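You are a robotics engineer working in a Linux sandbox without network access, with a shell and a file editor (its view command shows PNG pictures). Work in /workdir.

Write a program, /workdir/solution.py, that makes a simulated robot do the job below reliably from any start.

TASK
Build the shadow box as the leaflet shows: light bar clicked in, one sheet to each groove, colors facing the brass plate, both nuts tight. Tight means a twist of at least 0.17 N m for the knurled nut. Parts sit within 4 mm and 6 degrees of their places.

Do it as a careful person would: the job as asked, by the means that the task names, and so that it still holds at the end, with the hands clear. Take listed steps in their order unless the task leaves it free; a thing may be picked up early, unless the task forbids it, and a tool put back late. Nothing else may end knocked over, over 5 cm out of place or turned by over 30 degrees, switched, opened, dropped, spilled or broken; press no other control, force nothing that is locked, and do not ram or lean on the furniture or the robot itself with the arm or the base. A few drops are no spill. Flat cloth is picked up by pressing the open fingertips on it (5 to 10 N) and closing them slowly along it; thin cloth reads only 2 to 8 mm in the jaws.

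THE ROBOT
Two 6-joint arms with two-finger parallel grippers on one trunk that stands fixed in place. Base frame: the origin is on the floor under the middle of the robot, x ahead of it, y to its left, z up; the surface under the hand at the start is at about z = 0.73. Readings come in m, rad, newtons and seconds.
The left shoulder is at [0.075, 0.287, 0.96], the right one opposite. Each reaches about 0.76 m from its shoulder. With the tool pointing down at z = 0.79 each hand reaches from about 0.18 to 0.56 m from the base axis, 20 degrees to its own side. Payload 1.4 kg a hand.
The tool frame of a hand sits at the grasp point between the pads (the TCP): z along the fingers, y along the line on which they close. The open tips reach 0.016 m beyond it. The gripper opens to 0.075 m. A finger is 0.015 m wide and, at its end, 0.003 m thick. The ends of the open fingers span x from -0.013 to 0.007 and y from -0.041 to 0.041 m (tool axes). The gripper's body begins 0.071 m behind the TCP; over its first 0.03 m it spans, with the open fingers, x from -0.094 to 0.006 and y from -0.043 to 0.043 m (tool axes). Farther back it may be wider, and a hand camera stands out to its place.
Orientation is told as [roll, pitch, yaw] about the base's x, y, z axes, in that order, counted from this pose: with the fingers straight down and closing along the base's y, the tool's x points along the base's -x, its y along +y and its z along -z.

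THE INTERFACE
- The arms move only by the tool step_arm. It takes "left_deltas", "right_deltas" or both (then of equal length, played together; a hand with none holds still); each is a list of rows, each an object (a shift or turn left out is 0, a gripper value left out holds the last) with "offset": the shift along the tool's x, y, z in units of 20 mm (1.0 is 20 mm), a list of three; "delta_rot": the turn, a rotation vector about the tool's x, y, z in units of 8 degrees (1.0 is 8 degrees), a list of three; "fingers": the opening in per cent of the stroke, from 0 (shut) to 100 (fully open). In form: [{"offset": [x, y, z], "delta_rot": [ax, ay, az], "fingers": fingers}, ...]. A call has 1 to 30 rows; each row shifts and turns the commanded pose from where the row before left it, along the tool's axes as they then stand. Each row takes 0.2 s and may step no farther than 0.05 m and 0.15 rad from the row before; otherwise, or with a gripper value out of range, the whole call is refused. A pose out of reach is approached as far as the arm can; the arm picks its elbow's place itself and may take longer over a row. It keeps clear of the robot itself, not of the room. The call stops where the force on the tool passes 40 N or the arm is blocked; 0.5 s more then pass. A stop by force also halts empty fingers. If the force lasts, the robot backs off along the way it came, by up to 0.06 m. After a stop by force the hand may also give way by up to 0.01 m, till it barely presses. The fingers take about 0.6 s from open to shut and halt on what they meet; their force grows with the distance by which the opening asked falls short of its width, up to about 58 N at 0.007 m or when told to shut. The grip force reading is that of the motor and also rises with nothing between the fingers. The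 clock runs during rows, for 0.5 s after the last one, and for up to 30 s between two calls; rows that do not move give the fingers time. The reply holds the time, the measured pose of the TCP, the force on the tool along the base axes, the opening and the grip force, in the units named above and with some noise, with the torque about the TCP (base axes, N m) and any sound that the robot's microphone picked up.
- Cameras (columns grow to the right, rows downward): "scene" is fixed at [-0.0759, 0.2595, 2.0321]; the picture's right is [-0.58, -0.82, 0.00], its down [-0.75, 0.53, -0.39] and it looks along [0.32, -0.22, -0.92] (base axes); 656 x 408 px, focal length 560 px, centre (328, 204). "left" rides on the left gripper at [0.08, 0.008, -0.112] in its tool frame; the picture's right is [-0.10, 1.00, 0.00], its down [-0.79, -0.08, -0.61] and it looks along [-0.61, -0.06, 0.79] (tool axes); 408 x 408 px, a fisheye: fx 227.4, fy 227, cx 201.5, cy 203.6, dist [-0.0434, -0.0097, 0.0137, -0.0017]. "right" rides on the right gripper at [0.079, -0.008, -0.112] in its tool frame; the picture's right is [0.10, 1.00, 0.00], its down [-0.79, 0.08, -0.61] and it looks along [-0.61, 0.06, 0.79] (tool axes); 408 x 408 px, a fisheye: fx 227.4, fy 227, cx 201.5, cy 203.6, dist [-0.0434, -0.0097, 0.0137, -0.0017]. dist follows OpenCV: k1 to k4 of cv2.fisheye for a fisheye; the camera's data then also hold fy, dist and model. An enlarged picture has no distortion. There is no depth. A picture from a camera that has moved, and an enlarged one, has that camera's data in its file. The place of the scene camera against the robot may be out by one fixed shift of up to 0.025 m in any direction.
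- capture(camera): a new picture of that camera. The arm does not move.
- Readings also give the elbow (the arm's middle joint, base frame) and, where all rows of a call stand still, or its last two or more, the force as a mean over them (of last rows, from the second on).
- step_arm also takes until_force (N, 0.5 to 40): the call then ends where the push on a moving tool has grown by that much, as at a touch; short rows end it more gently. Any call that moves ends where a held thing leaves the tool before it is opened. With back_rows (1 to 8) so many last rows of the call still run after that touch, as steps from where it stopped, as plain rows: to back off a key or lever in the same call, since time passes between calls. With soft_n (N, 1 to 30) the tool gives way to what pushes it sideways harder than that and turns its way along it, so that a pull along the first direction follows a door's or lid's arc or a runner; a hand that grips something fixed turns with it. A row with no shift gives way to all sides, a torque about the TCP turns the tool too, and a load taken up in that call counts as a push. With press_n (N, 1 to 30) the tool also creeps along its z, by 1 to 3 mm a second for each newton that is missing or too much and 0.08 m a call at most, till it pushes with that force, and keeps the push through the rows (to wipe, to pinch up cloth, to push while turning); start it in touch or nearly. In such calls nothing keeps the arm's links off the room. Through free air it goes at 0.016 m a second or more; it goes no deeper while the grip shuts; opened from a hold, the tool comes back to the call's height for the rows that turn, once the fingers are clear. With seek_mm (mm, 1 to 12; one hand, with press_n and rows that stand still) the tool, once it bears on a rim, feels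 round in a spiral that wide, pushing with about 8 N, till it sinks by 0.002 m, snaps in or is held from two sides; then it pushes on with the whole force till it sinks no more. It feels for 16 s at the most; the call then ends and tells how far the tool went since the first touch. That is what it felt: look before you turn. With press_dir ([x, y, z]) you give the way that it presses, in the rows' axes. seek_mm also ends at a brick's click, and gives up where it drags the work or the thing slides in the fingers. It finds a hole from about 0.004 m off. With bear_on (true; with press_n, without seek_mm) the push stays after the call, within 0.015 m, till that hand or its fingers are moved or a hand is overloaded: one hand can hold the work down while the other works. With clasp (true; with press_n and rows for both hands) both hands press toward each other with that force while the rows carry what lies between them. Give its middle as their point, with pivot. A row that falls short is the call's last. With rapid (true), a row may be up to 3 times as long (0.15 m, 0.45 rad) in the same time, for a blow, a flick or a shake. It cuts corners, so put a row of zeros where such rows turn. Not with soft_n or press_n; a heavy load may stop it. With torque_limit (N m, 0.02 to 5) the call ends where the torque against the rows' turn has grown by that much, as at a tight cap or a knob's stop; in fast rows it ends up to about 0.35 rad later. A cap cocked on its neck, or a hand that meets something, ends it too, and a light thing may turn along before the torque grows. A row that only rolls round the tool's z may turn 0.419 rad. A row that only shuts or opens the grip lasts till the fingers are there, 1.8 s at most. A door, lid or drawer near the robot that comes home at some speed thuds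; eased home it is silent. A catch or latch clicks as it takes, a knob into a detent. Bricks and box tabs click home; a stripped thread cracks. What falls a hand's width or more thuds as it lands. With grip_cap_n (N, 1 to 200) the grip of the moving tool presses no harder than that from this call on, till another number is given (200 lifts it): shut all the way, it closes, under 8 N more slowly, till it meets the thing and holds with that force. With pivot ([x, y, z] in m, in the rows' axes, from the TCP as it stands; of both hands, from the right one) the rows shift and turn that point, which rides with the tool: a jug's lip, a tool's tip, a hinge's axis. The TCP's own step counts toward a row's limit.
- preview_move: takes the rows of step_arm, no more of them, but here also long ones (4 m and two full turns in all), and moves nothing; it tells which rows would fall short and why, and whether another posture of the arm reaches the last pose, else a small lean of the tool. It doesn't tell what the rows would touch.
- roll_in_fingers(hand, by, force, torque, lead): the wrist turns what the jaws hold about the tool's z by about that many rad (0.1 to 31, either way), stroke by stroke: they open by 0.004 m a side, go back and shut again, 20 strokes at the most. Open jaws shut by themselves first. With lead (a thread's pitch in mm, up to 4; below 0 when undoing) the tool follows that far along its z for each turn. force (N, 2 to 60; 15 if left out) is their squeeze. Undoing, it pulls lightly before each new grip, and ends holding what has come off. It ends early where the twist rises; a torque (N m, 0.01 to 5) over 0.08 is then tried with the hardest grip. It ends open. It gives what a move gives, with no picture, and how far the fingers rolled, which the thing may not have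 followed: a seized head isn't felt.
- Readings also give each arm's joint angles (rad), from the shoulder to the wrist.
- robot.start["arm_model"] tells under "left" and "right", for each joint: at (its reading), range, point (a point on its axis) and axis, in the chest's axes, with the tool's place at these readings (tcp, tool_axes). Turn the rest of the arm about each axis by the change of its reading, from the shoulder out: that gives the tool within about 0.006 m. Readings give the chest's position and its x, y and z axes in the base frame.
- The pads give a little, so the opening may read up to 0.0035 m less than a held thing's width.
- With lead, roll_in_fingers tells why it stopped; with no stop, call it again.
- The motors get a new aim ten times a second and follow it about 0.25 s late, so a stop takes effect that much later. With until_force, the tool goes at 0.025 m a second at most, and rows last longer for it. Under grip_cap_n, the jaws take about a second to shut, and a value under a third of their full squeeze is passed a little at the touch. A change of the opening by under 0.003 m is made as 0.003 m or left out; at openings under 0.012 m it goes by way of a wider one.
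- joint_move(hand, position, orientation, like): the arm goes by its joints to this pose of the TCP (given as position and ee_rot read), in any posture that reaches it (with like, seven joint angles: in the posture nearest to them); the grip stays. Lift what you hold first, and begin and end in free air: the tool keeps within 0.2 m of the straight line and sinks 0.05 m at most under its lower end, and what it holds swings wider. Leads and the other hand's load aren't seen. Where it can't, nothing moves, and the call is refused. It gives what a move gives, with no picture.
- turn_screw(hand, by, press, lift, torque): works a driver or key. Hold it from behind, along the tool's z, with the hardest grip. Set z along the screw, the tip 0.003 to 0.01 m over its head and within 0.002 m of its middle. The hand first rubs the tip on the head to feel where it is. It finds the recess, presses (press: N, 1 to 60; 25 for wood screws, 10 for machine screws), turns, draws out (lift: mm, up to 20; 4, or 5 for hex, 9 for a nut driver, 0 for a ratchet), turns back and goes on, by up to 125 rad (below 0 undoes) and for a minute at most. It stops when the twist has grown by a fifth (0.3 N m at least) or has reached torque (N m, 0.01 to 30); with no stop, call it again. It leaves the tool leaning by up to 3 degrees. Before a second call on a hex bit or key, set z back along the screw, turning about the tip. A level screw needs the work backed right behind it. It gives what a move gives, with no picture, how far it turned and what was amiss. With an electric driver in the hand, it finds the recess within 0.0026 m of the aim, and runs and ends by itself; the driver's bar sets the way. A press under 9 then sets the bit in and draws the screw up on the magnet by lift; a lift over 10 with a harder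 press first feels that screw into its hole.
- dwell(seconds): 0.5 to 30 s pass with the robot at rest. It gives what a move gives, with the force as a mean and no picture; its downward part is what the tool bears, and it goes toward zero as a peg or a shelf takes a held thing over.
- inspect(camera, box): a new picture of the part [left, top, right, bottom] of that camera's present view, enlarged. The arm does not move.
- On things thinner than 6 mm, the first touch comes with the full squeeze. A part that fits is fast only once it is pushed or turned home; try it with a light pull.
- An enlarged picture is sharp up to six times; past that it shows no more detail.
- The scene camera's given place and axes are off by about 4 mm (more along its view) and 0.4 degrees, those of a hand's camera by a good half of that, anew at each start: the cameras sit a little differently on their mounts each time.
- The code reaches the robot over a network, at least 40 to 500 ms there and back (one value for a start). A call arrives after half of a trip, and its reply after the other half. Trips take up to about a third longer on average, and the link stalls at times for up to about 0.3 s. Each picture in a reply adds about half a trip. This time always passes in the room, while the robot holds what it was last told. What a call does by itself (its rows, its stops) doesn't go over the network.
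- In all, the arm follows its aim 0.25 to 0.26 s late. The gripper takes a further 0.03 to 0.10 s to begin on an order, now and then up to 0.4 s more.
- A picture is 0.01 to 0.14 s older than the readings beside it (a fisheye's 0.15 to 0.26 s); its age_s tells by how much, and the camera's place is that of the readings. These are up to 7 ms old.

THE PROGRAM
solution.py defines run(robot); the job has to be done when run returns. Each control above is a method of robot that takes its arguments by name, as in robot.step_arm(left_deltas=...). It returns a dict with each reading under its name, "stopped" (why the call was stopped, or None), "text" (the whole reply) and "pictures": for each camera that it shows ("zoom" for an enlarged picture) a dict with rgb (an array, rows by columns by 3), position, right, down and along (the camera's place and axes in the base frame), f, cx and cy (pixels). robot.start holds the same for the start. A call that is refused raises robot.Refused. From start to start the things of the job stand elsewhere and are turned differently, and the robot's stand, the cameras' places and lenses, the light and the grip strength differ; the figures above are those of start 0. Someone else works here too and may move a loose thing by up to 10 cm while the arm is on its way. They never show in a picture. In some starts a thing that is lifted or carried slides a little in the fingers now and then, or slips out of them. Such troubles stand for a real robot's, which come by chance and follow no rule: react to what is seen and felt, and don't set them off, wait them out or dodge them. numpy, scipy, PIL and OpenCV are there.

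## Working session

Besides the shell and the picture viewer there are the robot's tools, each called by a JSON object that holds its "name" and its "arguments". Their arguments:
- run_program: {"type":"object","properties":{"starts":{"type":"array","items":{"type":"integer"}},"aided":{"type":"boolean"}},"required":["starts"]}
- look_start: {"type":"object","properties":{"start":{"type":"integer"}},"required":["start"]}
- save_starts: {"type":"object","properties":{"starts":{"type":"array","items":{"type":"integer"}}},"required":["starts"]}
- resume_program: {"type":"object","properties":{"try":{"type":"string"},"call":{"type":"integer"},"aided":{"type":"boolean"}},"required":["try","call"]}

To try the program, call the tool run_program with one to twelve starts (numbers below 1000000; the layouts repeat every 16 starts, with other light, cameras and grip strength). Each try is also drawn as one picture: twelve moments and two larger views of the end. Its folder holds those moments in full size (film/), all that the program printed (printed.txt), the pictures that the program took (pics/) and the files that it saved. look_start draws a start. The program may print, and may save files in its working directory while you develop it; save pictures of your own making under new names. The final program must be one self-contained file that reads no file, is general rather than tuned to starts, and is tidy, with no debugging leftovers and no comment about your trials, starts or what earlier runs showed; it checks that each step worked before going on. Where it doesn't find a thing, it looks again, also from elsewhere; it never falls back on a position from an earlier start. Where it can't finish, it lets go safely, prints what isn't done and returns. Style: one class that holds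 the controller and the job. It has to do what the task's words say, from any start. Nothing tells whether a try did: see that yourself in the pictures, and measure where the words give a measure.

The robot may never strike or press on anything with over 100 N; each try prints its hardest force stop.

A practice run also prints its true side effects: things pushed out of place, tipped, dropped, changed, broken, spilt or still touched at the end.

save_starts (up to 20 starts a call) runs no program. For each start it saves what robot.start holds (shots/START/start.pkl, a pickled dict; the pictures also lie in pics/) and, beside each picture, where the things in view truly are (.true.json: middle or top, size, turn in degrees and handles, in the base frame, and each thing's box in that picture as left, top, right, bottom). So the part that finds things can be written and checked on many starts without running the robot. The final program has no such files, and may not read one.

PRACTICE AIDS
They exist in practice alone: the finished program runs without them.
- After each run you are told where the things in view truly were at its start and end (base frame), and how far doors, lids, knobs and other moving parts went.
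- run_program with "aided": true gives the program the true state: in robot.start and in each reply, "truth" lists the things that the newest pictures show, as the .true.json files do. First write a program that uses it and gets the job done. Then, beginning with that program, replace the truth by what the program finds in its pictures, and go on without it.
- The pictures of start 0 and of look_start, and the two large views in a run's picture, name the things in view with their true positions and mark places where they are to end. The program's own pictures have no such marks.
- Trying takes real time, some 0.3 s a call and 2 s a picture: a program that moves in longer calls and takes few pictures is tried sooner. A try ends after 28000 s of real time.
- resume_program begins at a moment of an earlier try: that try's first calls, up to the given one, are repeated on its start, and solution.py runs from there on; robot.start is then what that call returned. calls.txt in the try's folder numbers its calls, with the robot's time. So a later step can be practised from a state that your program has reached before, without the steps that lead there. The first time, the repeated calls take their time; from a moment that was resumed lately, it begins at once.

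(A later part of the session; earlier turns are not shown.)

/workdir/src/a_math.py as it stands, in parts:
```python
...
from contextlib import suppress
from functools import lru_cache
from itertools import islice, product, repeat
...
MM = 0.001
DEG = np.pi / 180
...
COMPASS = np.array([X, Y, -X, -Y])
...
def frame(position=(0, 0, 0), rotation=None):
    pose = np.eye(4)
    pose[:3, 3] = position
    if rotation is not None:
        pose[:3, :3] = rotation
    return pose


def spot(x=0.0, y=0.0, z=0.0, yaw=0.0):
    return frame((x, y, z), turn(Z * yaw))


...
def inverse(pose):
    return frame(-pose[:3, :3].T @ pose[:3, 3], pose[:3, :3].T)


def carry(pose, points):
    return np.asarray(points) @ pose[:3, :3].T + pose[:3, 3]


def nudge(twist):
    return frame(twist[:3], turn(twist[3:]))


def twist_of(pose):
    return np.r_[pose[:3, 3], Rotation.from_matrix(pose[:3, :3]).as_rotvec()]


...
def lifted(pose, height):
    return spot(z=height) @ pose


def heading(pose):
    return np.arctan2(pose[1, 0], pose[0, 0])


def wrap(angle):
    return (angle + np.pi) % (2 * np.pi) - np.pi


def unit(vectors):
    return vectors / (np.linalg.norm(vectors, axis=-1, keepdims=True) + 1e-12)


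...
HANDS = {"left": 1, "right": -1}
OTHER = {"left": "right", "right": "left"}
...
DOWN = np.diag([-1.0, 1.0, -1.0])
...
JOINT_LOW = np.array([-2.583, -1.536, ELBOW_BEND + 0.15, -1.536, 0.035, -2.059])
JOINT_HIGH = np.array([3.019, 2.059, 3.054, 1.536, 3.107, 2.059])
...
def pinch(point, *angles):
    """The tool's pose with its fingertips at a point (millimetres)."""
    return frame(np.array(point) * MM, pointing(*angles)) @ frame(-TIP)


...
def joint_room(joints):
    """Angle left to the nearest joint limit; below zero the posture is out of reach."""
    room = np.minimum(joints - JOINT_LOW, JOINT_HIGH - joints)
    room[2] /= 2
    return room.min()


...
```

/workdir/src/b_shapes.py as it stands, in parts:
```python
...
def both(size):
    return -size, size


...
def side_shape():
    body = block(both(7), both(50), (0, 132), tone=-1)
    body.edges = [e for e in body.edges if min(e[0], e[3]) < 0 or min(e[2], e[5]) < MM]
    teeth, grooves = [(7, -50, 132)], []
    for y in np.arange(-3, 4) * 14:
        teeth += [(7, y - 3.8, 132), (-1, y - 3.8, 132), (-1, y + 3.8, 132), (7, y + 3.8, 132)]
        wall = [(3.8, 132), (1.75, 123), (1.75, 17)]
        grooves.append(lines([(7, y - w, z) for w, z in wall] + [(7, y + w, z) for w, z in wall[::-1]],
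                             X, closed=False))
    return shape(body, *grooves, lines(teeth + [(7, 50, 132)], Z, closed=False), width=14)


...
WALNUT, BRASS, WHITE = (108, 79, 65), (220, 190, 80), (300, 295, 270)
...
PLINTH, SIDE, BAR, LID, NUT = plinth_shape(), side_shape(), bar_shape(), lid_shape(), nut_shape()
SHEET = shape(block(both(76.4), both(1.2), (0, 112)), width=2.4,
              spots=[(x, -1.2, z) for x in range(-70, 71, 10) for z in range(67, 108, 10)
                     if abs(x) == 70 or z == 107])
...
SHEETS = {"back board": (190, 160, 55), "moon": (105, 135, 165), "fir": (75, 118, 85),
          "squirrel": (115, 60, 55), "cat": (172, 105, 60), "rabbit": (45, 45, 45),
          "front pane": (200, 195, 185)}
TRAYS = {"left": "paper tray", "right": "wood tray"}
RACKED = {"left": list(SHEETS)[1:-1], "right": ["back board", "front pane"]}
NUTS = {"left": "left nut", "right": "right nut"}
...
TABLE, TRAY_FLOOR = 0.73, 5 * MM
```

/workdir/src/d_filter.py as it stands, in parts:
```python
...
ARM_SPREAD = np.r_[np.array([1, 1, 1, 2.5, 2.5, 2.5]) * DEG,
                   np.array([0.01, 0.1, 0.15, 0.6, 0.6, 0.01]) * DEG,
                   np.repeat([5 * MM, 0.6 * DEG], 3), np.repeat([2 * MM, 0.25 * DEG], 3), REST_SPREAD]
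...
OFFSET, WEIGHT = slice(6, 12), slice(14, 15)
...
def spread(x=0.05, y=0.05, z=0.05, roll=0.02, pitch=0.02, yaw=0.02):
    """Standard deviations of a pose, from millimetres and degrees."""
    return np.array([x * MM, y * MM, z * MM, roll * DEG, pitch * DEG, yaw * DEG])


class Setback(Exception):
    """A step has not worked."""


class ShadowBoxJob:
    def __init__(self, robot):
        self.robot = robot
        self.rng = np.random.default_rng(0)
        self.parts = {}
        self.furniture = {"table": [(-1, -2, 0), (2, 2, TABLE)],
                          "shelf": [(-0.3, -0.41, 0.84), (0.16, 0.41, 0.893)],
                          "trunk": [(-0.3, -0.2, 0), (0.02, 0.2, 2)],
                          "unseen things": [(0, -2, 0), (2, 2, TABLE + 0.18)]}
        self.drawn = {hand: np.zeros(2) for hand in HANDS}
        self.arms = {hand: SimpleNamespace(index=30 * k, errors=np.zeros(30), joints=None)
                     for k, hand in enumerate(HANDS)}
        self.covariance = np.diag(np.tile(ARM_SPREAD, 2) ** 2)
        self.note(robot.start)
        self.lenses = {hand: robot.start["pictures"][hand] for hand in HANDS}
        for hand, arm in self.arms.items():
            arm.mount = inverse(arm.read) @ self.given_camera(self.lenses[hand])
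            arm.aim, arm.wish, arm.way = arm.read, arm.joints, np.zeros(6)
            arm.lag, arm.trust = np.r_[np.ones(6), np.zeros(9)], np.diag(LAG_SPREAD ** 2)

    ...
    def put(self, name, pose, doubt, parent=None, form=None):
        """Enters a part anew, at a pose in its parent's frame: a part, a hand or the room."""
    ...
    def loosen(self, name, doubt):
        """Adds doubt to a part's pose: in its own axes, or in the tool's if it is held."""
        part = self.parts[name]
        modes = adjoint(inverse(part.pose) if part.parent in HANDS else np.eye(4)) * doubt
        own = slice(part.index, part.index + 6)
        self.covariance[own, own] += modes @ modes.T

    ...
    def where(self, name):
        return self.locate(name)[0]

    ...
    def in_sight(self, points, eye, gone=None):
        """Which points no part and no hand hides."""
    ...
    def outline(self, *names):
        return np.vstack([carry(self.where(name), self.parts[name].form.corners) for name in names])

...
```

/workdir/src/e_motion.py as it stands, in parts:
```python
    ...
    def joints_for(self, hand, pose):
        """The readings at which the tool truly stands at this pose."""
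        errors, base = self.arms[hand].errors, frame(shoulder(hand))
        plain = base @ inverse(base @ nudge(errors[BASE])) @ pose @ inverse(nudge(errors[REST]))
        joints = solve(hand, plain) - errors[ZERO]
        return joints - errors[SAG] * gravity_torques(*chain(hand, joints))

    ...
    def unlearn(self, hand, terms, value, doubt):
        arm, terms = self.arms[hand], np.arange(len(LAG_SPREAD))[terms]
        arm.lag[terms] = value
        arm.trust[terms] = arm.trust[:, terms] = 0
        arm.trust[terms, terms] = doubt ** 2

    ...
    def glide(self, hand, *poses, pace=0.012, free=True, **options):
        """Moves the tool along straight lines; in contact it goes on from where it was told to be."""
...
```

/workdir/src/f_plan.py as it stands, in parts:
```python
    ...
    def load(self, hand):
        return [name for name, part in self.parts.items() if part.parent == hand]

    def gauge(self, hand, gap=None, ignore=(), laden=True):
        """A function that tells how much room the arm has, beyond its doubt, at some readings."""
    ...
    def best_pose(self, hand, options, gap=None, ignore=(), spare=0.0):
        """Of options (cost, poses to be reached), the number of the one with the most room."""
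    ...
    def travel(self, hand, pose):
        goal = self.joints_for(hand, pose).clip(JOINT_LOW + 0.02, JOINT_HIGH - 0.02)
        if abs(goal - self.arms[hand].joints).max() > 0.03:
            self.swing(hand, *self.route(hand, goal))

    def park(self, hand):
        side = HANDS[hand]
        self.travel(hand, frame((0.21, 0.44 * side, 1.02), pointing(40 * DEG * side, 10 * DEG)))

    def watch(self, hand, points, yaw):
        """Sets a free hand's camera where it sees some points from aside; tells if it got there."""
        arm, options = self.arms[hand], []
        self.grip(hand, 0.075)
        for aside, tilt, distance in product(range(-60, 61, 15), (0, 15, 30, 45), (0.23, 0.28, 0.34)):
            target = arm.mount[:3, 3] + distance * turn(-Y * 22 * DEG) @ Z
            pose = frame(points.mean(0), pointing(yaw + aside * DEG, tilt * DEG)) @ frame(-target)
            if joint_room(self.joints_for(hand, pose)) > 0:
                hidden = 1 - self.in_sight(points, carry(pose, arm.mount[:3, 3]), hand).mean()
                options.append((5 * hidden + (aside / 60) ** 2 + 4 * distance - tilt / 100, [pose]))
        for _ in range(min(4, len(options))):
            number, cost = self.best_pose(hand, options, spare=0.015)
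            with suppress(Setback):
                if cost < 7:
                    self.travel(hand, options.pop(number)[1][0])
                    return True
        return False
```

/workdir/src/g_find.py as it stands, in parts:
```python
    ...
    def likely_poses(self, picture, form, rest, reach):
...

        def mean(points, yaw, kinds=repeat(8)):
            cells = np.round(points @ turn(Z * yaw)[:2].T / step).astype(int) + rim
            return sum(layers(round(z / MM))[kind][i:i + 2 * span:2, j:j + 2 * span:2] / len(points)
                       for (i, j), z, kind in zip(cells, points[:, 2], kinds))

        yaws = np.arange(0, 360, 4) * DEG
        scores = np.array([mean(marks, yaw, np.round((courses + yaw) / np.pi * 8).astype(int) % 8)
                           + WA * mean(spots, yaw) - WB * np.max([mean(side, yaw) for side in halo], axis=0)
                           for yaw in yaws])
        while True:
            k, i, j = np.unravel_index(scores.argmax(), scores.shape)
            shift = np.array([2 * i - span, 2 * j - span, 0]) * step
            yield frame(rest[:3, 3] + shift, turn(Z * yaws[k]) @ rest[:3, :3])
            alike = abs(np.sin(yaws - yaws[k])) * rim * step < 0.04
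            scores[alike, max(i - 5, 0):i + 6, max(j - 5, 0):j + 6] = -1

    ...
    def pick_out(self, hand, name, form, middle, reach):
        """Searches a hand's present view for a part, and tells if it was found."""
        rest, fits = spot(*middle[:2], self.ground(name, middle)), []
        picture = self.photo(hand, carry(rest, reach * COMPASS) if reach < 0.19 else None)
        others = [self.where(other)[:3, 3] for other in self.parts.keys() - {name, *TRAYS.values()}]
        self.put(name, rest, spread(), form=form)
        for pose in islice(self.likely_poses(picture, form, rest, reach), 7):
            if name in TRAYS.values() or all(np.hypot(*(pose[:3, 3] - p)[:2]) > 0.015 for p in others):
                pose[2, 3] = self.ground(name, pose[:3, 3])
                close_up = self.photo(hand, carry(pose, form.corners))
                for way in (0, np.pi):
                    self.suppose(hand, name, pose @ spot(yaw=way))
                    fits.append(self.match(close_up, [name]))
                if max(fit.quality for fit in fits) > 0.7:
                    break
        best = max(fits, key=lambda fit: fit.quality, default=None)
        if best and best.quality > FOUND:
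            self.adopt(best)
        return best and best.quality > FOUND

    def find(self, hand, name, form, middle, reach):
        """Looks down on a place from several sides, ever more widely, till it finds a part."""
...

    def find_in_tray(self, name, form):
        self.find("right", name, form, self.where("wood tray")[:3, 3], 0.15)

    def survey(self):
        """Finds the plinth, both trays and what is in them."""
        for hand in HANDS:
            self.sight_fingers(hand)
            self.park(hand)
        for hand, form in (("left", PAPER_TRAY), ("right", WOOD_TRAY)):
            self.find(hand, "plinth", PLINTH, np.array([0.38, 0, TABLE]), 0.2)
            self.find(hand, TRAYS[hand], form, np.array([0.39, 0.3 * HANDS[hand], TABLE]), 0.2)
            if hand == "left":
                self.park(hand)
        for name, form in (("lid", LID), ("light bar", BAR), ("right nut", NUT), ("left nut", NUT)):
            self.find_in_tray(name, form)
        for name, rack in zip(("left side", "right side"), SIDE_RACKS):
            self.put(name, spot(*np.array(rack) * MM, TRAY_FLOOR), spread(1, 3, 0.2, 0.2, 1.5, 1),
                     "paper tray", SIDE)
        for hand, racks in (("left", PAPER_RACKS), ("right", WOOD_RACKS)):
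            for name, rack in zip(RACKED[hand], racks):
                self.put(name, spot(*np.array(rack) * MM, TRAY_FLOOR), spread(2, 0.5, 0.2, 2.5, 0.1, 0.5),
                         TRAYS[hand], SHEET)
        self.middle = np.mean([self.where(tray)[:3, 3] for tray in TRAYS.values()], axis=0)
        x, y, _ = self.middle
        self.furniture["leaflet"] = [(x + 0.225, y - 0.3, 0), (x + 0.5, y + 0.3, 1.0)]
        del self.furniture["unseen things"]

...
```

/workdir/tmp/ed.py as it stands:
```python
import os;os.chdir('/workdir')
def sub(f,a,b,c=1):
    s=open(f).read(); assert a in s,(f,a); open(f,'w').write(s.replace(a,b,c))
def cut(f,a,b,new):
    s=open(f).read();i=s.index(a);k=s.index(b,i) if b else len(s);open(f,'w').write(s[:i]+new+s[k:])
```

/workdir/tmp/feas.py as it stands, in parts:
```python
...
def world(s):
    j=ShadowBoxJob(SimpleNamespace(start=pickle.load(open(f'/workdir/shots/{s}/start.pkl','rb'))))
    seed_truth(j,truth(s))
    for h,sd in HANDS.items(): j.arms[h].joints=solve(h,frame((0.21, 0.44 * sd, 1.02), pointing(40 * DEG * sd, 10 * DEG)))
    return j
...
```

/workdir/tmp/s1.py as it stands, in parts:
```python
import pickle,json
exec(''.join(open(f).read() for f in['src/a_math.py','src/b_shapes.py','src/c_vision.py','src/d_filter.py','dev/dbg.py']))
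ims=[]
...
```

```bash
cd /workdir; python3 - <<'E'
exec(open('tmp/ed.py').read())
f='src/g_find.py'
sub(f,'WA * mean(spots, yaw) - WB * np.max([mean(side, yaw) for side in halo], axis=0)\n                           for','mean(spots, yaw) - 0.6 * np.max([mean(side, yaw) for side in halo], 0)\n                           for')
sub(f,'reach), 7):','reach), 10):')
cut('src/d_filter.py','class Setback','class Shadow','''class Setback(Exception):
    """A step has not worked; lost names the parts that may not be where they are thought to be."""

    def __init__(self, message, *lost):
        super().__init__(message)
        self.lost = lost


''')
E
cat > src/h_hold.py <<'E'

    # ------------------------------------------------------------ taking hold

    def holds(self, hand, name):
        width = self.parts[name].form.width
        return max(width - 3.5 * MM, 0.6 * MM) < self.arms[hand].gap < width + 2 * MM

    def take_hold(self, hand, name, grasp, gap):
        """Brings the open fingers round a part, looking twice on the way, and shuts them."""
        self.grip(hand, gap)
        self.travel(hand, lifted(self.where(name) @ grasp, 0.035))
        for height, doubt in ((0.022, spread(4, 4, yaw=2)), (0, spread(1, 1, yaw=0.5))):
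            self.loosen(name, doubt)
            if not self.look(hand, name):
                raise Setback(f"the {name} is not where it was", name)
            self.glide(hand, lifted(self.where(name) @ grasp, height), pace=0.008)
        self.grip(hand, 0)
        if not self.holds(hand, name):
            self.grip(hand, gap)
            raise Setback(f"the fingers have missed the {name}", name)

    def attach(self, name, parent, doubt):
        self.put(name, inverse(self.where(parent)) @ self.where(name), doubt, parent)

    def relax(self, hand):
        """Takes the strain out of an arm that has been held back."""
        self.play(hand, [self.arms[hand].joints])

    def rise(self, hand, height):
        """Goes straight up, as far as the arm reaches."""
        poses = [lifted(self.where(hand), h) for h in np.arange(height, 0.015, -0.01)]
        within = [pose for pose in poses if joint_room(self.joints_for(hand, pose)) > 0.04]
        self.glide(hand, (within + poses[-1:])[0])

    def pick_up(self, hand, name, grasp, gap, height):
        self.take_hold(hand, name, grasp, gap)
        askew = twist_of(inverse(self.where(hand)) @ self.where(name) @ grasp)
        self.put(name, nudge(askew * (1, 0, 1, 0, 1, 0)) @ inverse(grasp), spread(), hand)
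        self.loosen(name, spread(1, 0.3, 1, 0.5, 1.5, 1))
        self.unlearn(hand, WEIGHT, 0.0, 1.0)
        self.relax(hand)
        self.rise(hand, height)

    def take(self, hand, name, plans, gap, height):
        """Picks a part up by the best of some plans (cost, grasp, place); returns the place."""
        here, plinth = self.where(name), self.where("plinth")
        options = [(cost, [pose @ grasp for pose in (here, lifted(here, 0.035), plinth @ place,
                                                     lifted(plinth @ place, height))])
                   for cost, grasp, place in plans]
        if self.parts[name].parent != hand:
            number, cost = self.best_pose(hand, options, min(gap, self.parts[name].form.width + 8 * MM), [name])
            _, grasp, self.destination = plans[number]
            self.pick_up(hand, name, grasp, gap, height)
        return self.destination

    # ------------------------------------------------------------ sliding things over the table

    def drag(self, hand, name, grasp, poses):
        """Pinches a wall of a thing and slides the thing through these poses."""
        gap = self.parts[name].form.width + 5.5 * MM
        self.take_hold(hand, name, grasp, gap)
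        self.attach(name, hand, spread(1, 1, 1, 1, 1, 1))
        try:
            self.glide(hand, *[pose @ grasp for pose in poses], free=False)
            trail = (poses[-1] - self.where(name))[:2, 3].clip(-0.02, 0.02)
            self.glide(hand, spot(*trail) @ poses[-1] @ grasp, free=False)
        finally:
            pose = self.where(name)
            self.put(name, spot(*pose[:2, 3], TABLE, heading(pose)), spread(5, 5, yaw=4))
            self.relax(hand)
            self.grip(hand, gap)
        self.rise(hand, 0.035)
        if not self.look(hand, name):
            raise Setback(f"the {name} has not come along", name)

    def face_plinth(self):
        """Turns the plinth's brass plate to the robot, where both hands reach all of it."""
        x, y, _ = self.middle
        goal = spot(max(0.28, x - 0.135), y - np.clip(y, -0.02, 0.02), TABLE, -np.pi / 2)
        for _ in range(5):
            pose = self.where("plinth")
            angle = wrap(heading(goal) - heading(pose))
            if abs(angle) < 6 * DEG and np.linalg.norm((pose - goal)[:3, 3]) < 0.015:
                return
            plans = []
            for hand in HANDS:
                ways = []
                for side, midway, share in product(both(1), (0.33, 0.36, 0.39, 0.42), (1, 0.5)):
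                    grasp = pinch((-20 * side, 50.8, 21.5), np.pi / 2 * (1 - side))
                    poses = [spot(max(midway, x - 0.12), y, TABLE, heading(pose) + share * angle * k)
                             for k in np.linspace(0, 1, 9)] + [goal] * (share == 1)
                    ways.append((1 - share + abs(midway - pose[0, 3]), grasp, poses))
                options = [(cost, [lifted(p @ grasp, 0.01) for p in (lifted(pose, 0.025), pose, *poses)])
                           for cost, grasp, poses in ways]
                number, cost = self.best_pose(hand, options, 0.028, ["plinth"])
                plans.append((cost, hand, *ways[number][1:]))
            _, hand, grasp, poses = min(plans, key=lambda plan: plan[0])
            self.park(OTHER[hand])
            self.drag(hand, "plinth", grasp, poses)
        raise Setback("the plinth does not turn", "plinth")

    def slide_tray(self, hand, distance):
        """Slides a hand's tray away from the robot by its rim, or toward it."""
        name = TRAYS[hand]
        start = self.where(name)
        goal = spot(distance) @ start
        grasps = [pinch((x, y, 5.5), yaw) for x in (0, -30, 30, -56, 56, -90, 90) for y in both(158.1)
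                  for yaw in (0, np.pi)]
        options = [(abs(grasp[0, 3]) * 10 + 0.3 * (carry(start, grasp[:3, 3] * distance)[0] < start[0, 3])
                    + np.exp(-joint_room(self.joints_for(hand, goal @ grasp)) / (4 * DEG)),
                    [start @ grasp, lifted(start @ grasp, 0.035)]) for grasp in grasps]
        grasp = grasps[self.best_pose(hand, options, 9 * MM, [name])[0]]
        self.park(OTHER[hand])
        try:
            self.drag(hand, name, grasp, [goal])
        finally:
            self.slid[hand] += (self.where(name) - start)[0, 3]

    def fetch_tray(self, hand, nearest):
        """Brings a tray to where its hand reaches the racks."""
        x = self.where(TRAYS[hand])[0, 3]
        if not nearest - 0.012 < x < 0.425:
            self.slide_tray(hand, np.clip(x, nearest, 0.41) - x)
            return True
        return False

    def return_trays(self):
        for hand in HANDS:
            while abs(self.slid[hand]) > 0.03:
                self.slide_tray(hand, -self.slid[hand])
        self.park_both()
E
cat > src/i_seat.py <<'E'

    # ------------------------------------------------------------ setting in

    def built(self, *but):
        """The plinth and the wooden parts on it."""
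        return ["plinth"] + [name for name in self.load("plinth")
                             if self.parts[name].form.colour == WALNUT and name not in but]

    def foot(self, name):
        corners = self.parts[name].form.corners
        return corners[corners[:, 2] < MM]

    def off_place(self, name, place):
        """How far a part's foot is beside and above its place on the plinth."""
        foot = self.foot(name)
        shifts = carry(inverse(self.where("plinth") @ place) @ self.where(name), foot) - foot
        return np.linalg.norm(shifts[:, :2], axis=1).max(), shifts[:, 2].mean()

    def over(self, name, place, height):
        """The tool's pose that holds a part over its place on the plinth."""
        return lifted(self.where("plinth") @ place, height) @ inverse(self.parts[name].pose)

    def sight(self, name, stray):
        """Measures a part against the plinth with all cameras at hand."""
        self.loosen("plinth", spread(1, 1, yaw=0.5))
        middle = carry(self.where(name), self.foot(name)).mean(0)
        about = np.vstack([self.outline(name), middle + 0.06 * np.vstack([COMPASS, Z, -Z])])
        strays = [(name, stray), ("plinth", spread(6, 6, yaw=3))]
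        seen = [self.look(camera, name, *self.built(name), about=about, strays=strays)
                for camera in self.cameras]
        if not seen[0]:
            raise Setback(f"the {name} is not seen over its place", name, "plinth")

    def sight_load(self, name):
        if not self.holds(self.parts[name].parent, name):
            raise Setback(f"the {name} has slipped from the fingers", name)
        self.loosen(name, spread(0.5, 0.1, 0.5, 0.2, 0.7, 0.2))
        self.sight(name, spread(5, 0.2, 5, 0.5, 5, 2))

    def bring(self, hand, name, place, rim, yaw=None):
        """Carries a part over its place; the other hand may watch it, facing the given way."""
        self.travel(hand, self.over(name, place, rim + 0.015))
        self.cameras = [hand]
        if yaw is not None:
            foot = carry(lifted(self.where("plinth") @ place, rim + 8 * MM), self.foot(name))
            if self.watch(OTHER[hand], np.vstack(np.linspace(foot, foot.mean(0), 4)[:3]), yaw):
                self.cameras.insert(0, OTHER[hand])
        self.sight_load(name)

    def enter(self, hand, name, place, rim):
        """Dabs a held part at an opening, whose rim it meets at this height, till it goes in."""
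        for attempt in range(28):
            if attempt % 4 == 0:
                self.glide(hand, self.over(name, place, rim + 7 * MM))
                self.sight_load(name)
            self.glide(hand, self.over(name, place, rim + 3.5 * MM))
            if self.off_place(name, place)[0] < 1.8 * MM:
                self.glide(hand, self.over(name, place, rim - 6 * MM), pace=2 * MM, free=False)
                if self.off_place(name, place)[1] < rim - 2 * MM:
                    return
        raise Setback(f"the {name} does not go in")

    def press(self, hand, name, place, force):
        """Pushes a part down on its place and returns how high above it the part stays."""
        self.glide(hand, self.over(name, place, 0), pace=5 * MM, free=False)
        self.play(hand, [self.arms[hand].wish] * 3, free=False, push=-force * Z)
        return self.off_place(name, place)[1]

    def confirm(self, name, place, height):
        beside, above = self.off_place(name, place)
        if beside > 4 * MM or above > height:
            raise Setback(f"the {name} is not in its place")

    def let_go(self, hand, name, place, gap, doubt):
        self.relax(hand)
        self.put(name, place, doubt, "plinth")
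        self.grip(hand, gap)
        self.unlearn(hand, WEIGHT, 0.0, 0.3)
        self.rise(hand, 0.04)

    def leave(self, hand, name, place, gap, doubt):
        """Lets go of a part that is seen to be home, and sees that it stays there."""
        self.sight_load(name)
        self.confirm(name, place, 3 * MM)
        self.let_go(hand, name, place, gap, doubt)
        self.sight(name, spread(3, 3, 5, 1, 2, 1))
        self.confirm(name, place, 2.5 * MM)
        if len(self.cameras) > 1:
            self.park(OTHER[hand])

    def set_down(self, hand, name, place, gap):
        """Stands a part where the other hand reaches it."""
        self.bring(hand, name, place, 0)
        self.glide(hand, self.over(name, place, 5 * MM))
        self.glide(hand, self.over(name, place, -4 * MM), pace=2 * MM, free=False)
        self.let_go(hand, name, place, gap, spread(2, 2, yaw=2))
        self.park(hand)
E
cat > src/j_steps.py <<'E'

    # ------------------------------------------------------------ the leaflet's steps

    def begin(self, hand):
        if not self.load(OTHER[hand]):
            self.park(OTHER[hand])

    def fit_bar(self):
        hand, name = "right", "light bar"
        self.begin(hand)
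        if not self.load(hand) and self.fetch_tray(hand, 0):
            self.find_loose_parts()
        plans = [(tilt / 50 + abs(x) / 500, pinch((x, 0, 7), yaw, tilt * DEG),
                  spot(0, 35 * MM, 22 * MM, way))
                 for x in (-20, 0, 20) for yaw in (0, np.pi) for tilt in (0, 10, 20) for way in (0, np.pi)]
        place = self.take(hand, name, plans, 16 * MM, 0.04)
        self.bring(hand, name, place, 4.5 * MM)
        self.enter(hand, name, place, 4.5 * MM)
        for force in (8, 14, 20, 26, 32):
            self.press(hand, name, place, force)
            if "heard" in self.reply["text"]:
                break
        else:
            raise Setback("the light bar has not clicked")
        self.leave(hand, name, place, 14 * MM, spread(0.3, 0.3, 1))

    def take_side(self, hand, name, place, way):
        plans = [(abs(tilt) / 40, pinch((0, 21 * way, 110), 90 * DEG * way, tilt * DEG), place)
                 for tilt in (-10, 0, 10, 20)]
        return self.take(hand, name, plans, 26 * MM, 0.05)

    def fit_side(self, hand):
        name, side = hand + " side", HANDS[hand]
        if hand == "right" and self.parts[name].parent in ("paper tray", "left"):
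            self.begin("left")
            halt = self.take_side("left", name, spot(0, 0, 26 * MM, -np.pi / 2), 1)
            self.set_down("left", name, halt, 26 * MM)
        self.begin(hand)
        place = self.take_side(hand, name, spot(-78.25 * MM * side, 0, 8 * MM, np.pi / 2 * (1 - side)), side)
        self.bring(hand, name, place, 18 * MM, 60 * DEG * side)
        self.enter(hand, name, place, 18 * MM)
        for force in (4, 10, 20):
            if self.press(hand, name, place, force) < 1.5 * MM:
                break
        self.leave(hand, name, place, 21 * MM, spread(0.3, 0.3, 0.3, 0.2, 0.7, 0.2))

    def sort_trays(self):
        for hand, nearest in (("left", 0.345), ("right", 0)):
            self.begin(hand)
            self.fetch_tray(hand, nearest)
            self.sort_sheets(hand)

    def fit_sheet(self, name):
        hand = "left" if name in RACKED["left"] else "right"
        place = spot(0, (3 - list(SHEETS).index(name)) * 14 * MM, 26 * MM)
        plans = [(abs(x) / 500 + tilt / 200, pinch((x, 0, 100), np.pi / 2 * (1 - HANDS[hand]), tilt * DEG), place)
                 for x in (-30, -15, 0, 15, 30) for tilt in range(0, 41, 5)]
        self.begin(hand)
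        self.take(hand, name, plans, 20 * MM, 0.122)
        self.bring(hand, name, place, 114 * MM, 30 * DEG * HANDS[hand])
        self.enter(hand, name, place, 114 * MM)
        self.glide(hand, self.over(name, place, 2 * MM), pace=6 * MM, free=False)
        self.leave(hand, name, place, 7 * MM, spread(2, 0.5, 0.5, 0.3, 0.3, 0.3))

    def fit_lid(self):
        hand, name = "right", "lid"
        plans = [(abs(yaw % 180 - 90) / -300 + tilt / 30, pinch((0, 0, 21), yaw * DEG, tilt * DEG),
                  spot(z=140 * MM, yaw=way))
                 for yaw in range(0, 360, 15) for tilt in (0, 10) for way in (0, np.pi)]
        self.begin(hand)
        place = self.take(hand, name, plans, 36 * MM, 0.05)
        self.bring(hand, name, place, 27 * MM, -60 * DEG)
        self.enter(hand, name, place, 27 * MM)
        self.press(hand, name, place, 3)
        self.leave(hand, name, place, 34 * MM, spread(0.5, 0.5, 0.3, 0.2, 0.2, 0.3))

    def take_nut(self, hand, name, targets, yaws):
        """Picks a nut up, to be held over one of the targets with the hand turned one of these ways."""
        here, plinth = heading(self.where(name)), heading(self.where("plinth"))
        plans = [(0.1 * k, pinch((0, 0, 3), first * DEG - here),
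                  spot(*np.array(target) * MM, 152 * MM, (last - first) * DEG + here - plinth))
                 for first in range(-90, 91, 15) for k, last in enumerate(yaws) for target in targets]
        self.begin(hand)
        return self.take(hand, name, plans, 32 * MM, 0.04)

    def start_nut(self, hand):
        """Slips a nut over a rod, down to where the thread begins."""
        name, side = NUTS[hand], HANDS[hand]
        if hand == "left" and self.parts[name].parent in (None, "right"):
            halt = self.take_nut("right", name, [(-35, -35), (0, -42)], (60, 45, 75, 90))
            self.set_down("right", name, halt, 32 * MM)
        place = self.take_nut(hand, name, [(-99 * side, 0)], -side * np.array([45, 30, 60]))
        self.bring(hand, name, place, 15 * MM)
        self.enter(hand, name, place, 15 * MM)
        self.press(hand, name, place, 0)
        self.relax(hand)
        self.put(name, lifted(place, 6 * MM), spread(0.3, 0.3, 1), "plinth")
        self.grip(hand, 38 * MM)

    def round_nut(self, name, yaw):
        return frame(self.where(name)[:3, 3]) @ pinch((0, 0, 4), yaw)

    def sweep(self, hand, name):
        """The hand's turns, clockwise, for the longest stroke that it can make on a nut."""
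        yaws = np.arange(105, -106, -7.5) * DEG - HANDS[hand] * 45 * DEG
        fine = [joint_room(self.joints_for(hand, self.round_nut(name, yaw))) > 0.06 for yaw in yaws]
        return max(np.split(yaws, np.flatnonzero(np.diff(fine)) + 1)[not fine[0]::2], key=len)

    def wind_back(self, hand, name, yaw):
        """Turns the open hand round a nut for a new stroke; returns the nut's height over the lid."""
        now = heading(self.where(hand) @ frame(rotation=DOWN))
        now += 2 * np.pi * round((yaw - now - np.pi / 2) / (2 * np.pi))
        turns = np.linspace(now, yaw, int(abs(yaw - now) / 0.135) + 2)[1:]
        self.glide(hand, *[self.round_nut(name, a) for a in turns], pace=0.05)
        self.sight_nut(hand, name)
        self.glide(hand, self.round_nut(name, yaw))
        return self.parts[name].pose[2, 3] - self.parts["lid"].pose[2, 3] - 12 * MM

    def sight_nut(self, hand, name):
        self.loosen("plinth", spread(1.5, 1.5, yaw=1))
        self.loosen(name, spread(z=0.4))
        if not self.look(hand, name, *self.built(), about=carry(self.where(name), 5 * NUT.corners),
                         strays=[("plinth", spread(6, 6, yaw=3))]):
            raise Setback(f"the {name} is not seen on its rod", "plinth")

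    def stroke(self, hand, name, yaws):
        """Turns a nut on; returns the angle after which it was tight, if it was."""
        self.grip(hand, 0)
        start, tight = self.where(hand), False
        if self.holds(hand, name):
            try:
                self.glide(hand, *[self.round_nut(name, yaw) for yaw in yaws], pace=0.05,
                           free=False, torque_limit=0.25)
            except Setback:
                tight = "torque" in self.reply["stopped"]
        angle = (heading(start) - heading(self.where(hand)) + 0.5) % (2 * np.pi) - 0.5
        self.relax(hand)
        self.grip(hand, 38 * MM)
        self.parts[name].pose = lifted(self.parts[name].pose, -angle / (2 * np.pi) * MM)
        return angle if tight else np.inf

    def screw(self, hand, slack=None):
        """Turns a nut till it is tight or, given a slack, till it stands so high over the lid."""
        name = NUTS[hand]
        yaws = self.sweep(hand, name)
        if np.linalg.norm((self.where(hand) - self.round_nut(name, 0))[:3, 3]) > 8 * MM:
            self.begin(hand)
            self.grip(hand, 38 * MM)
            self.travel(hand, lifted(self.round_nut(name, yaws[0]), 0.025))
            self.sight_nut(hand, name)
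        for _ in range(int(70 / (yaws[0] - yaws[-1]))):
            height = self.wind_back(hand, name, yaws[0])
            if slack and height < slack or self.stroke(hand, name, yaws) < 0.5 and height < 1.5 * MM:
                self.rise(hand, 0.03)
                return
        raise Setback(f"the {name} does not come tight")
E
cat > src/k_main.py <<'E'

    # ------------------------------------------------------------ the whole job

    def steps(self):
        return [("find the parts", self.survey),
                ("turn the plinth", self.face_plinth),
                ("click in the light bar", self.fit_bar),
                *[(f"set in the {hand} side", partial(self.fit_side, hand)) for hand in ("right", "left")],
                ("tell the sheets apart", self.sort_trays),
                *[(f"slide in the {name}", partial(self.fit_sheet, name)) for name in SHEETS],
                ("put on the lid", self.fit_lid),
                ("start the right nut", partial(self.start_nut, "right")),
                ("run down the right nut", partial(self.screw, "right", 1.8 * MM)),
                ("start the left nut", partial(self.start_nut, "left")),
                ("tighten the left nut", partial(self.screw, "left")),
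                ("tighten the right nut", partial(self.screw, "right")),
                ("check the left nut", partial(self.screw, "left")),
                ("put the trays back", self.return_trays)]

    def recover(self, lost):
        """Gets the hands clear after a setback and looks for what may have moved."""
        for hand in HANDS:
            self.relax(hand)
            for name in self.load(hand):
                if not self.holds(hand, name):
                    self.attach(name, None, spread())
                    raise Setback(f"the {name} has fallen")
            if self.where(hand)[2, 3] < 1.0:
                self.rise(hand, 0.05)
        for name in lost:
            if self.parts[name].parent in TRAYS.values():
                name = self.parts[name].parent
            if self.parts[name].parent is None:
                middle = self.where(name)[:3, 3]
                hand = min(HANDS, key=lambda h: len(self.load(h)) - HANDS[h] * middle[1])
                self.begin(hand)
                self.find(hand, name, self.parts[name].form, middle, 0.12)

    def attempt(self, step):
        """Tries a step a few times, and tells if it has worked."""
        lost = None
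        for _ in range(5):
            try:
                if lost is not None:
                    self.recover(lost)
                step()
                return True
            except Setback as setback:
                print(f"Setback: {setback}.")
                lost = setback.lost
        return False

    def run(self):
        steps = self.steps()
        while steps and self.attempt(steps[0][1]):
            steps.pop(0)
        if steps:
            print("Not done: " + ", ".join(title for title, _ in steps) + ".")
        else:
            print("The shadow box is built.")


def run(robot):
    ShadowBoxJob(robot).run()
E
python3 - <<'E'
exec(open('/workdir/tmp/ed.py').read())
sub('src/a_math.py','import lru_cache','import lru_cache, partial')
sub('src/d_filter.py','self.drawn = {hand: np.zeros(2) for hand in HANDS}','self.slid = dict.fromkeys(HANDS, 0.0)')
sub('src/b_shapes.py','Z, closed=False), width=14)','Z, closed=False), width=14,\n                 colour=WALNUT)')
sub('src/f_plan.py','    def watch(','''    def park_both(self):
        for hand in HANDS:
            self.park(hand)

    def watch(''')
f='src/g_find.py'
cut(f,'    def find_in_tray','    def survey','''    def find_loose_parts(self):
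        for name, form in (("lid", LID), ("light bar", BAR), ("right nut", NUT), ("left nut", NUT)):
            self.parts.pop(name, None)
        for name, form in (("lid", LID), ("light bar", BAR), ("right nut", NUT), ("left nut", NUT)):
            self.find("right", name, form, self.where("wood tray")[:3, 3], 0.15)

''')
cut(f,'        for name, form in (("lid", LID), ("light bar", BAR), ("right nut", NUT), ("left nut", NUT)):\n            self.find_in_tray','        for name, rack in zip(("left side"','        self.find_loose_parts()\n')
E
cat > tmp/dry.py <<'E'
import sys;sys.path.insert(0,'tmp')
from feas import *
import traceback
class Dry(ShadowBoxJob):
    def play(self,hand,path,free=True,**k):
        a=self.arms[hand];room=min(map(joint_room,path[1:] or path)) if isinstance(path,list) else min(map(joint_room,path))
        if room<.02: self.out.append('!room %s %s %.0f j%d'%(self.stage,hand,room/DEG,1+np.argmin(np.min([np.minimum(q-JOINT_LOW,JOINT_HIGH-q) for q in path],0))))
        self.rows+=len(path);self.calls+=1
        a.joints=a.wish=np.clip(path[-1],JOINT_LOW,JOINT_HIGH);self.reply=dict(text='heard: snap')
    def grip(self,hand,gap,**k):
        self.calls+=1
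        self.arms[hand].gap=gap if gap else self.parts[self.target].form.width-.001
        return self.arms[hand].gap
    def take_hold(self,hand,name,grasp,gap):
        self.target=name;super().take_hold(hand,name,grasp,gap)
        c=self.gauge(hand,gap,ignore=[name])(self.arms[hand].joints)
        if c<.001:self.out.append('!tight %s %.1f'%(name,c/MM))
        if V and 'tray' in name: self.out.append('%s at %s'%(name,np.round(grasp[:2,3]/MM)))
    def let_go(self,hand,name,place,gap,*a):
        c=self.gauge(hand,gap,laden=False)(self.arms[hand].joints)
        if c<.000:self.out.append('!tight release %s %.1f'%(name,c/MM))
        super().let_go(hand,name,place,gap,*a)
    def stroke(self,hand,name,yaws):
        self.target=name;super().stroke(hand,name,yaws);self.parts[name].pose=lifted(self.parts[name].pose,-.005)
        if (yaws[0]-yaws[-1])/DEG<130:self.out.append('sweep %.0f'%((yaws[0]-yaws[-1])/DEG))
        return 0
    def look(self,*a,**k): self.pics+=1;return True
    def survey(self):
        for n in ('lid','light bar',*NUTS.values()): self.attach(n,'wood tray',spread())
    def find_loose_parts(self): pass
    def start_nut(self,hand):
        if self.parts[NUTS[hand]].parent=='wood tray': self.attach(NUTS[hand],None,spread())
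        super().start_nut(hand)
    def sort_sheets(self,hand): self.watch(hand, np.vstack([carry(self.where(name), SHEET.spots) for name in RACKED[hand]]), 0)
    def watch(self,hand,points,yaw):
        t=time.time();r=super().watch(hand,points,yaw);p=self.where(hand);e=self.camera(hand)[0][:3,3]
        d=points.mean(0)-e
        if V or not r:self.out.append('watch %s'%self.stage+(' az%.0f el%.0f d%.2f seen%.2f cl%.0f'%(np.arctan2(d[1],d[0])/DEG,np.arcsin(-unit(d)[2])/DEG,np.linalg.norm(d),self.in_sight(points,e,hand).mean(),self.gauge(hand)(self.arms[hand].joints)/MM) if r else ' none'))
        return r
V='-v' in sys.argv
def make(s):
    j=world(s%16);j.__class__=Dry;j.out=[];j.rows=j.calls=j.pics=0;j.stage=''
    if s>=16:
        r=np.random.default_rng(s)
        for a in j.arms.values():a.errors[:18]=r.normal(size=18)*ARM_SPREAD[:18]*.8
    return j
if __name__=='__main__':
  for s in [int(a) for a in sys.argv[1:] if a[0]!='-']:
    j=make(s);t=time.time()
    for title,f in j.steps():
        j.stage=title.split(' the ')[-1]
        try:f()
        except Setback as e:
            j.out.append('FAIL %s: %s @%s'%(j.stage,e,[l.name for l in traceback.extract_tb(e.__traceback__)][1:-1]));break
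    print('%d: rows %d %.0fs'%(s,j.rows,time.time()-t),*dict.fromkeys(j.out),sep=' | ',flush=True)
E
export OMP_NUM_THREADS=1 OPENBLAS_NUM_THREADS=1; (python3 tmp/dry.py -v 0 14 > tmp/d1.txt 2>&1 &  python3 tmp/dry.py -v 12 4 > tmp/d2.txt 2>&1; wait); cat tmp/d1.txt tmp/d2.txt
```

```text
0: rows 2838 47s | watch right side az-120 el23 d0.34 seen1.00 cl26 | watch left side az75 el38 d0.34 seen0.58 cl17 | paper tray at [ 56. 158.] | watch sheets apart az15 el53 d0.23 seen1.00 cl30 | watch sheets apart az0 el53 d0.23 seen1.00 cl30 | watch back board az-45 el23 d0.34 seen1.00 cl29 | watch moon az45 el23 d0.34 seen1.00 cl19 | watch fir az45 el23 d0.34 seen1.00 cl17 | watch squirrel az60 el23 d0.34 seen1.00 cl24 | watch cat az75 el23 d0.34 seen1.00 cl30 | watch rabbit az75 el23 d0.34 seen1.00 cl30 | watch front pane az-60 el23 d0.34 seen1.00 cl24 | watch lid az-60 el23 d0.34 seen0.25 cl30 | !tight release left nut -2.3 | !tight left nut -1.9 | paper tray at [-56. 158.]
14: rows 2689 52s | watch right side az-90 el23 d0.34 seen1.00 cl21 | watch left side az75 el38 d0.34 seen0.58 cl17 | watch sheets apart az0 el53 d0.23 seen1.00 cl30 | watch back board az-45 el23 d0.34 seen1.00 cl30 | watch moon az45 el23 d0.34 seen1.00 cl26 | watch fir az45 el23 d0.34 seen1.00 cl17 | watch squirrel az60 el23 d0.34 seen1.00 cl28 | watch cat az60 el23 d0.34 seen1.00 cl21 | watch rabbit az75 el23 d0.34 seen1.00 cl30 | watch front pane az-75 el23 d0.34 seen1.00 cl30 | watch lid az-60 el23 d0.34 seen0.25 cl30 | !tight release left nut -2.3 | !tight left nut -1.9
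12: rows 395 42s | wood tray at [   0. -158.] | !room right side left 1 j3 | !room right side left -7 j3 | !room right side left -6 j3 | !room right side left 0 j3 | !room right side left -5 j3 | FAIL right side: the left arm finds no free way @['fit_side', 'set_down', 'park', 'travel']
4: rows 2963 72s | wood tray at [   0. -158.] | !tight light bar 0.4 | watch right side az-90 el23 d0.34 seen1.00 cl21 | watch left side az75 el38 d0.34 seen0.58 cl17 | paper tray at [  56. -158.] | watch sheets apart az15 el53 d0.23 seen1.00 cl30 | watch sheets apart az-0 el53 d0.23 seen1.00 cl30 | watch back board az-30 el23 d0.34 seen1.00 cl25 | watch moon az45 el23 d0.34 seen1.00 cl30 | watch fir az45 el23 d0.34 seen1.00 cl30 | watch squirrel az45 el23 d0.34 seen1.00 cl30 | watch cat az45 el23 d0.34 seen1.00 cl27 | watch rabbit az45 el23 d0.34 seen1.00 cl19 | watch front pane az-60 el23 d0.34 seen1.00 cl22 | watch lid az-75 el23 d0.34 seen0.25 cl25 | !tight release left nut -2.3 | !tight left nut -1.9 | paper tray at [   0. -158.]
```

```bash
cd /workdir; python3 - <<'E'
exec(open('/workdir/tmp/ed.py').read())
f='src/j_steps.py'
cut(f,'    def take_side(','        self.bring(hand, name, place, 18','''    def take_side(self, hand, name, places):
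        side = HANDS[hand]
        plans = [(abs(tilt) / 40 + k / 10, pinch((0, 21 * side, 110), 90 * DEG * side, tilt * DEG), place)
                 for tilt in (-10, 0, 10, 20, 30) for k, place in enumerate(places)]
        self.begin(hand)
        return self.take(hand, name, plans, 26 * MM, 0.05)

    def fit_side(self, hand):
        name, side = hand + " side", HANDS[hand]
        if hand == "right" and self.parts[name].parent in ("paper tray", "left"):
            halts = [spot(x * MM, y * MM, 26 * MM, -np.pi / 2) for x, y in ((0, 0), (0, -30), (-15, -40))]
            self.set_down("left", name, self.take_side("left", name, halts), 26 * MM)
        place = self.take_side(hand, name, [spot(-78.25 * MM * side, 0, 8 * MM, np.pi / 2 * (1 - side))])
''')
sub('tmp/dry.py',"if c<.001:","if c<.001 and name!='left nut':")
sub('tmp/dry.py',"if c<.000:","if c<.000 and name!='left nut':")
E
export OMP_NUM_THREADS=1 OPENBLAS_NUM_THREADS=1; (python3 tmp/dry.py 12 10 9 1 2 3 5 > tmp/d1.txt 2>&1 &  python3 tmp/dry.py 11 6 7 8 13 15 28 > tmp/d2.txt 2>&1; wait); cat tmp/d1.txt tmp/d2.txt
```

```text
12: rows 2916 105s
10: rows 3008 78s
9: rows 2837 48s
1: rows 2703 42s
2: rows 2658 45s | !tight light bar 0.5
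3: rows 2717 42s
5: rows 2719 44s | !tight light bar 0.4
11: rows 3012 47s | !tight right nut 0.7
6: rows 2698 43s
7: rows 2819 44s
8: rows 2774 47s
13: rows 2678 43s
15: rows 2638 44s
28: rows 2902 90s
```

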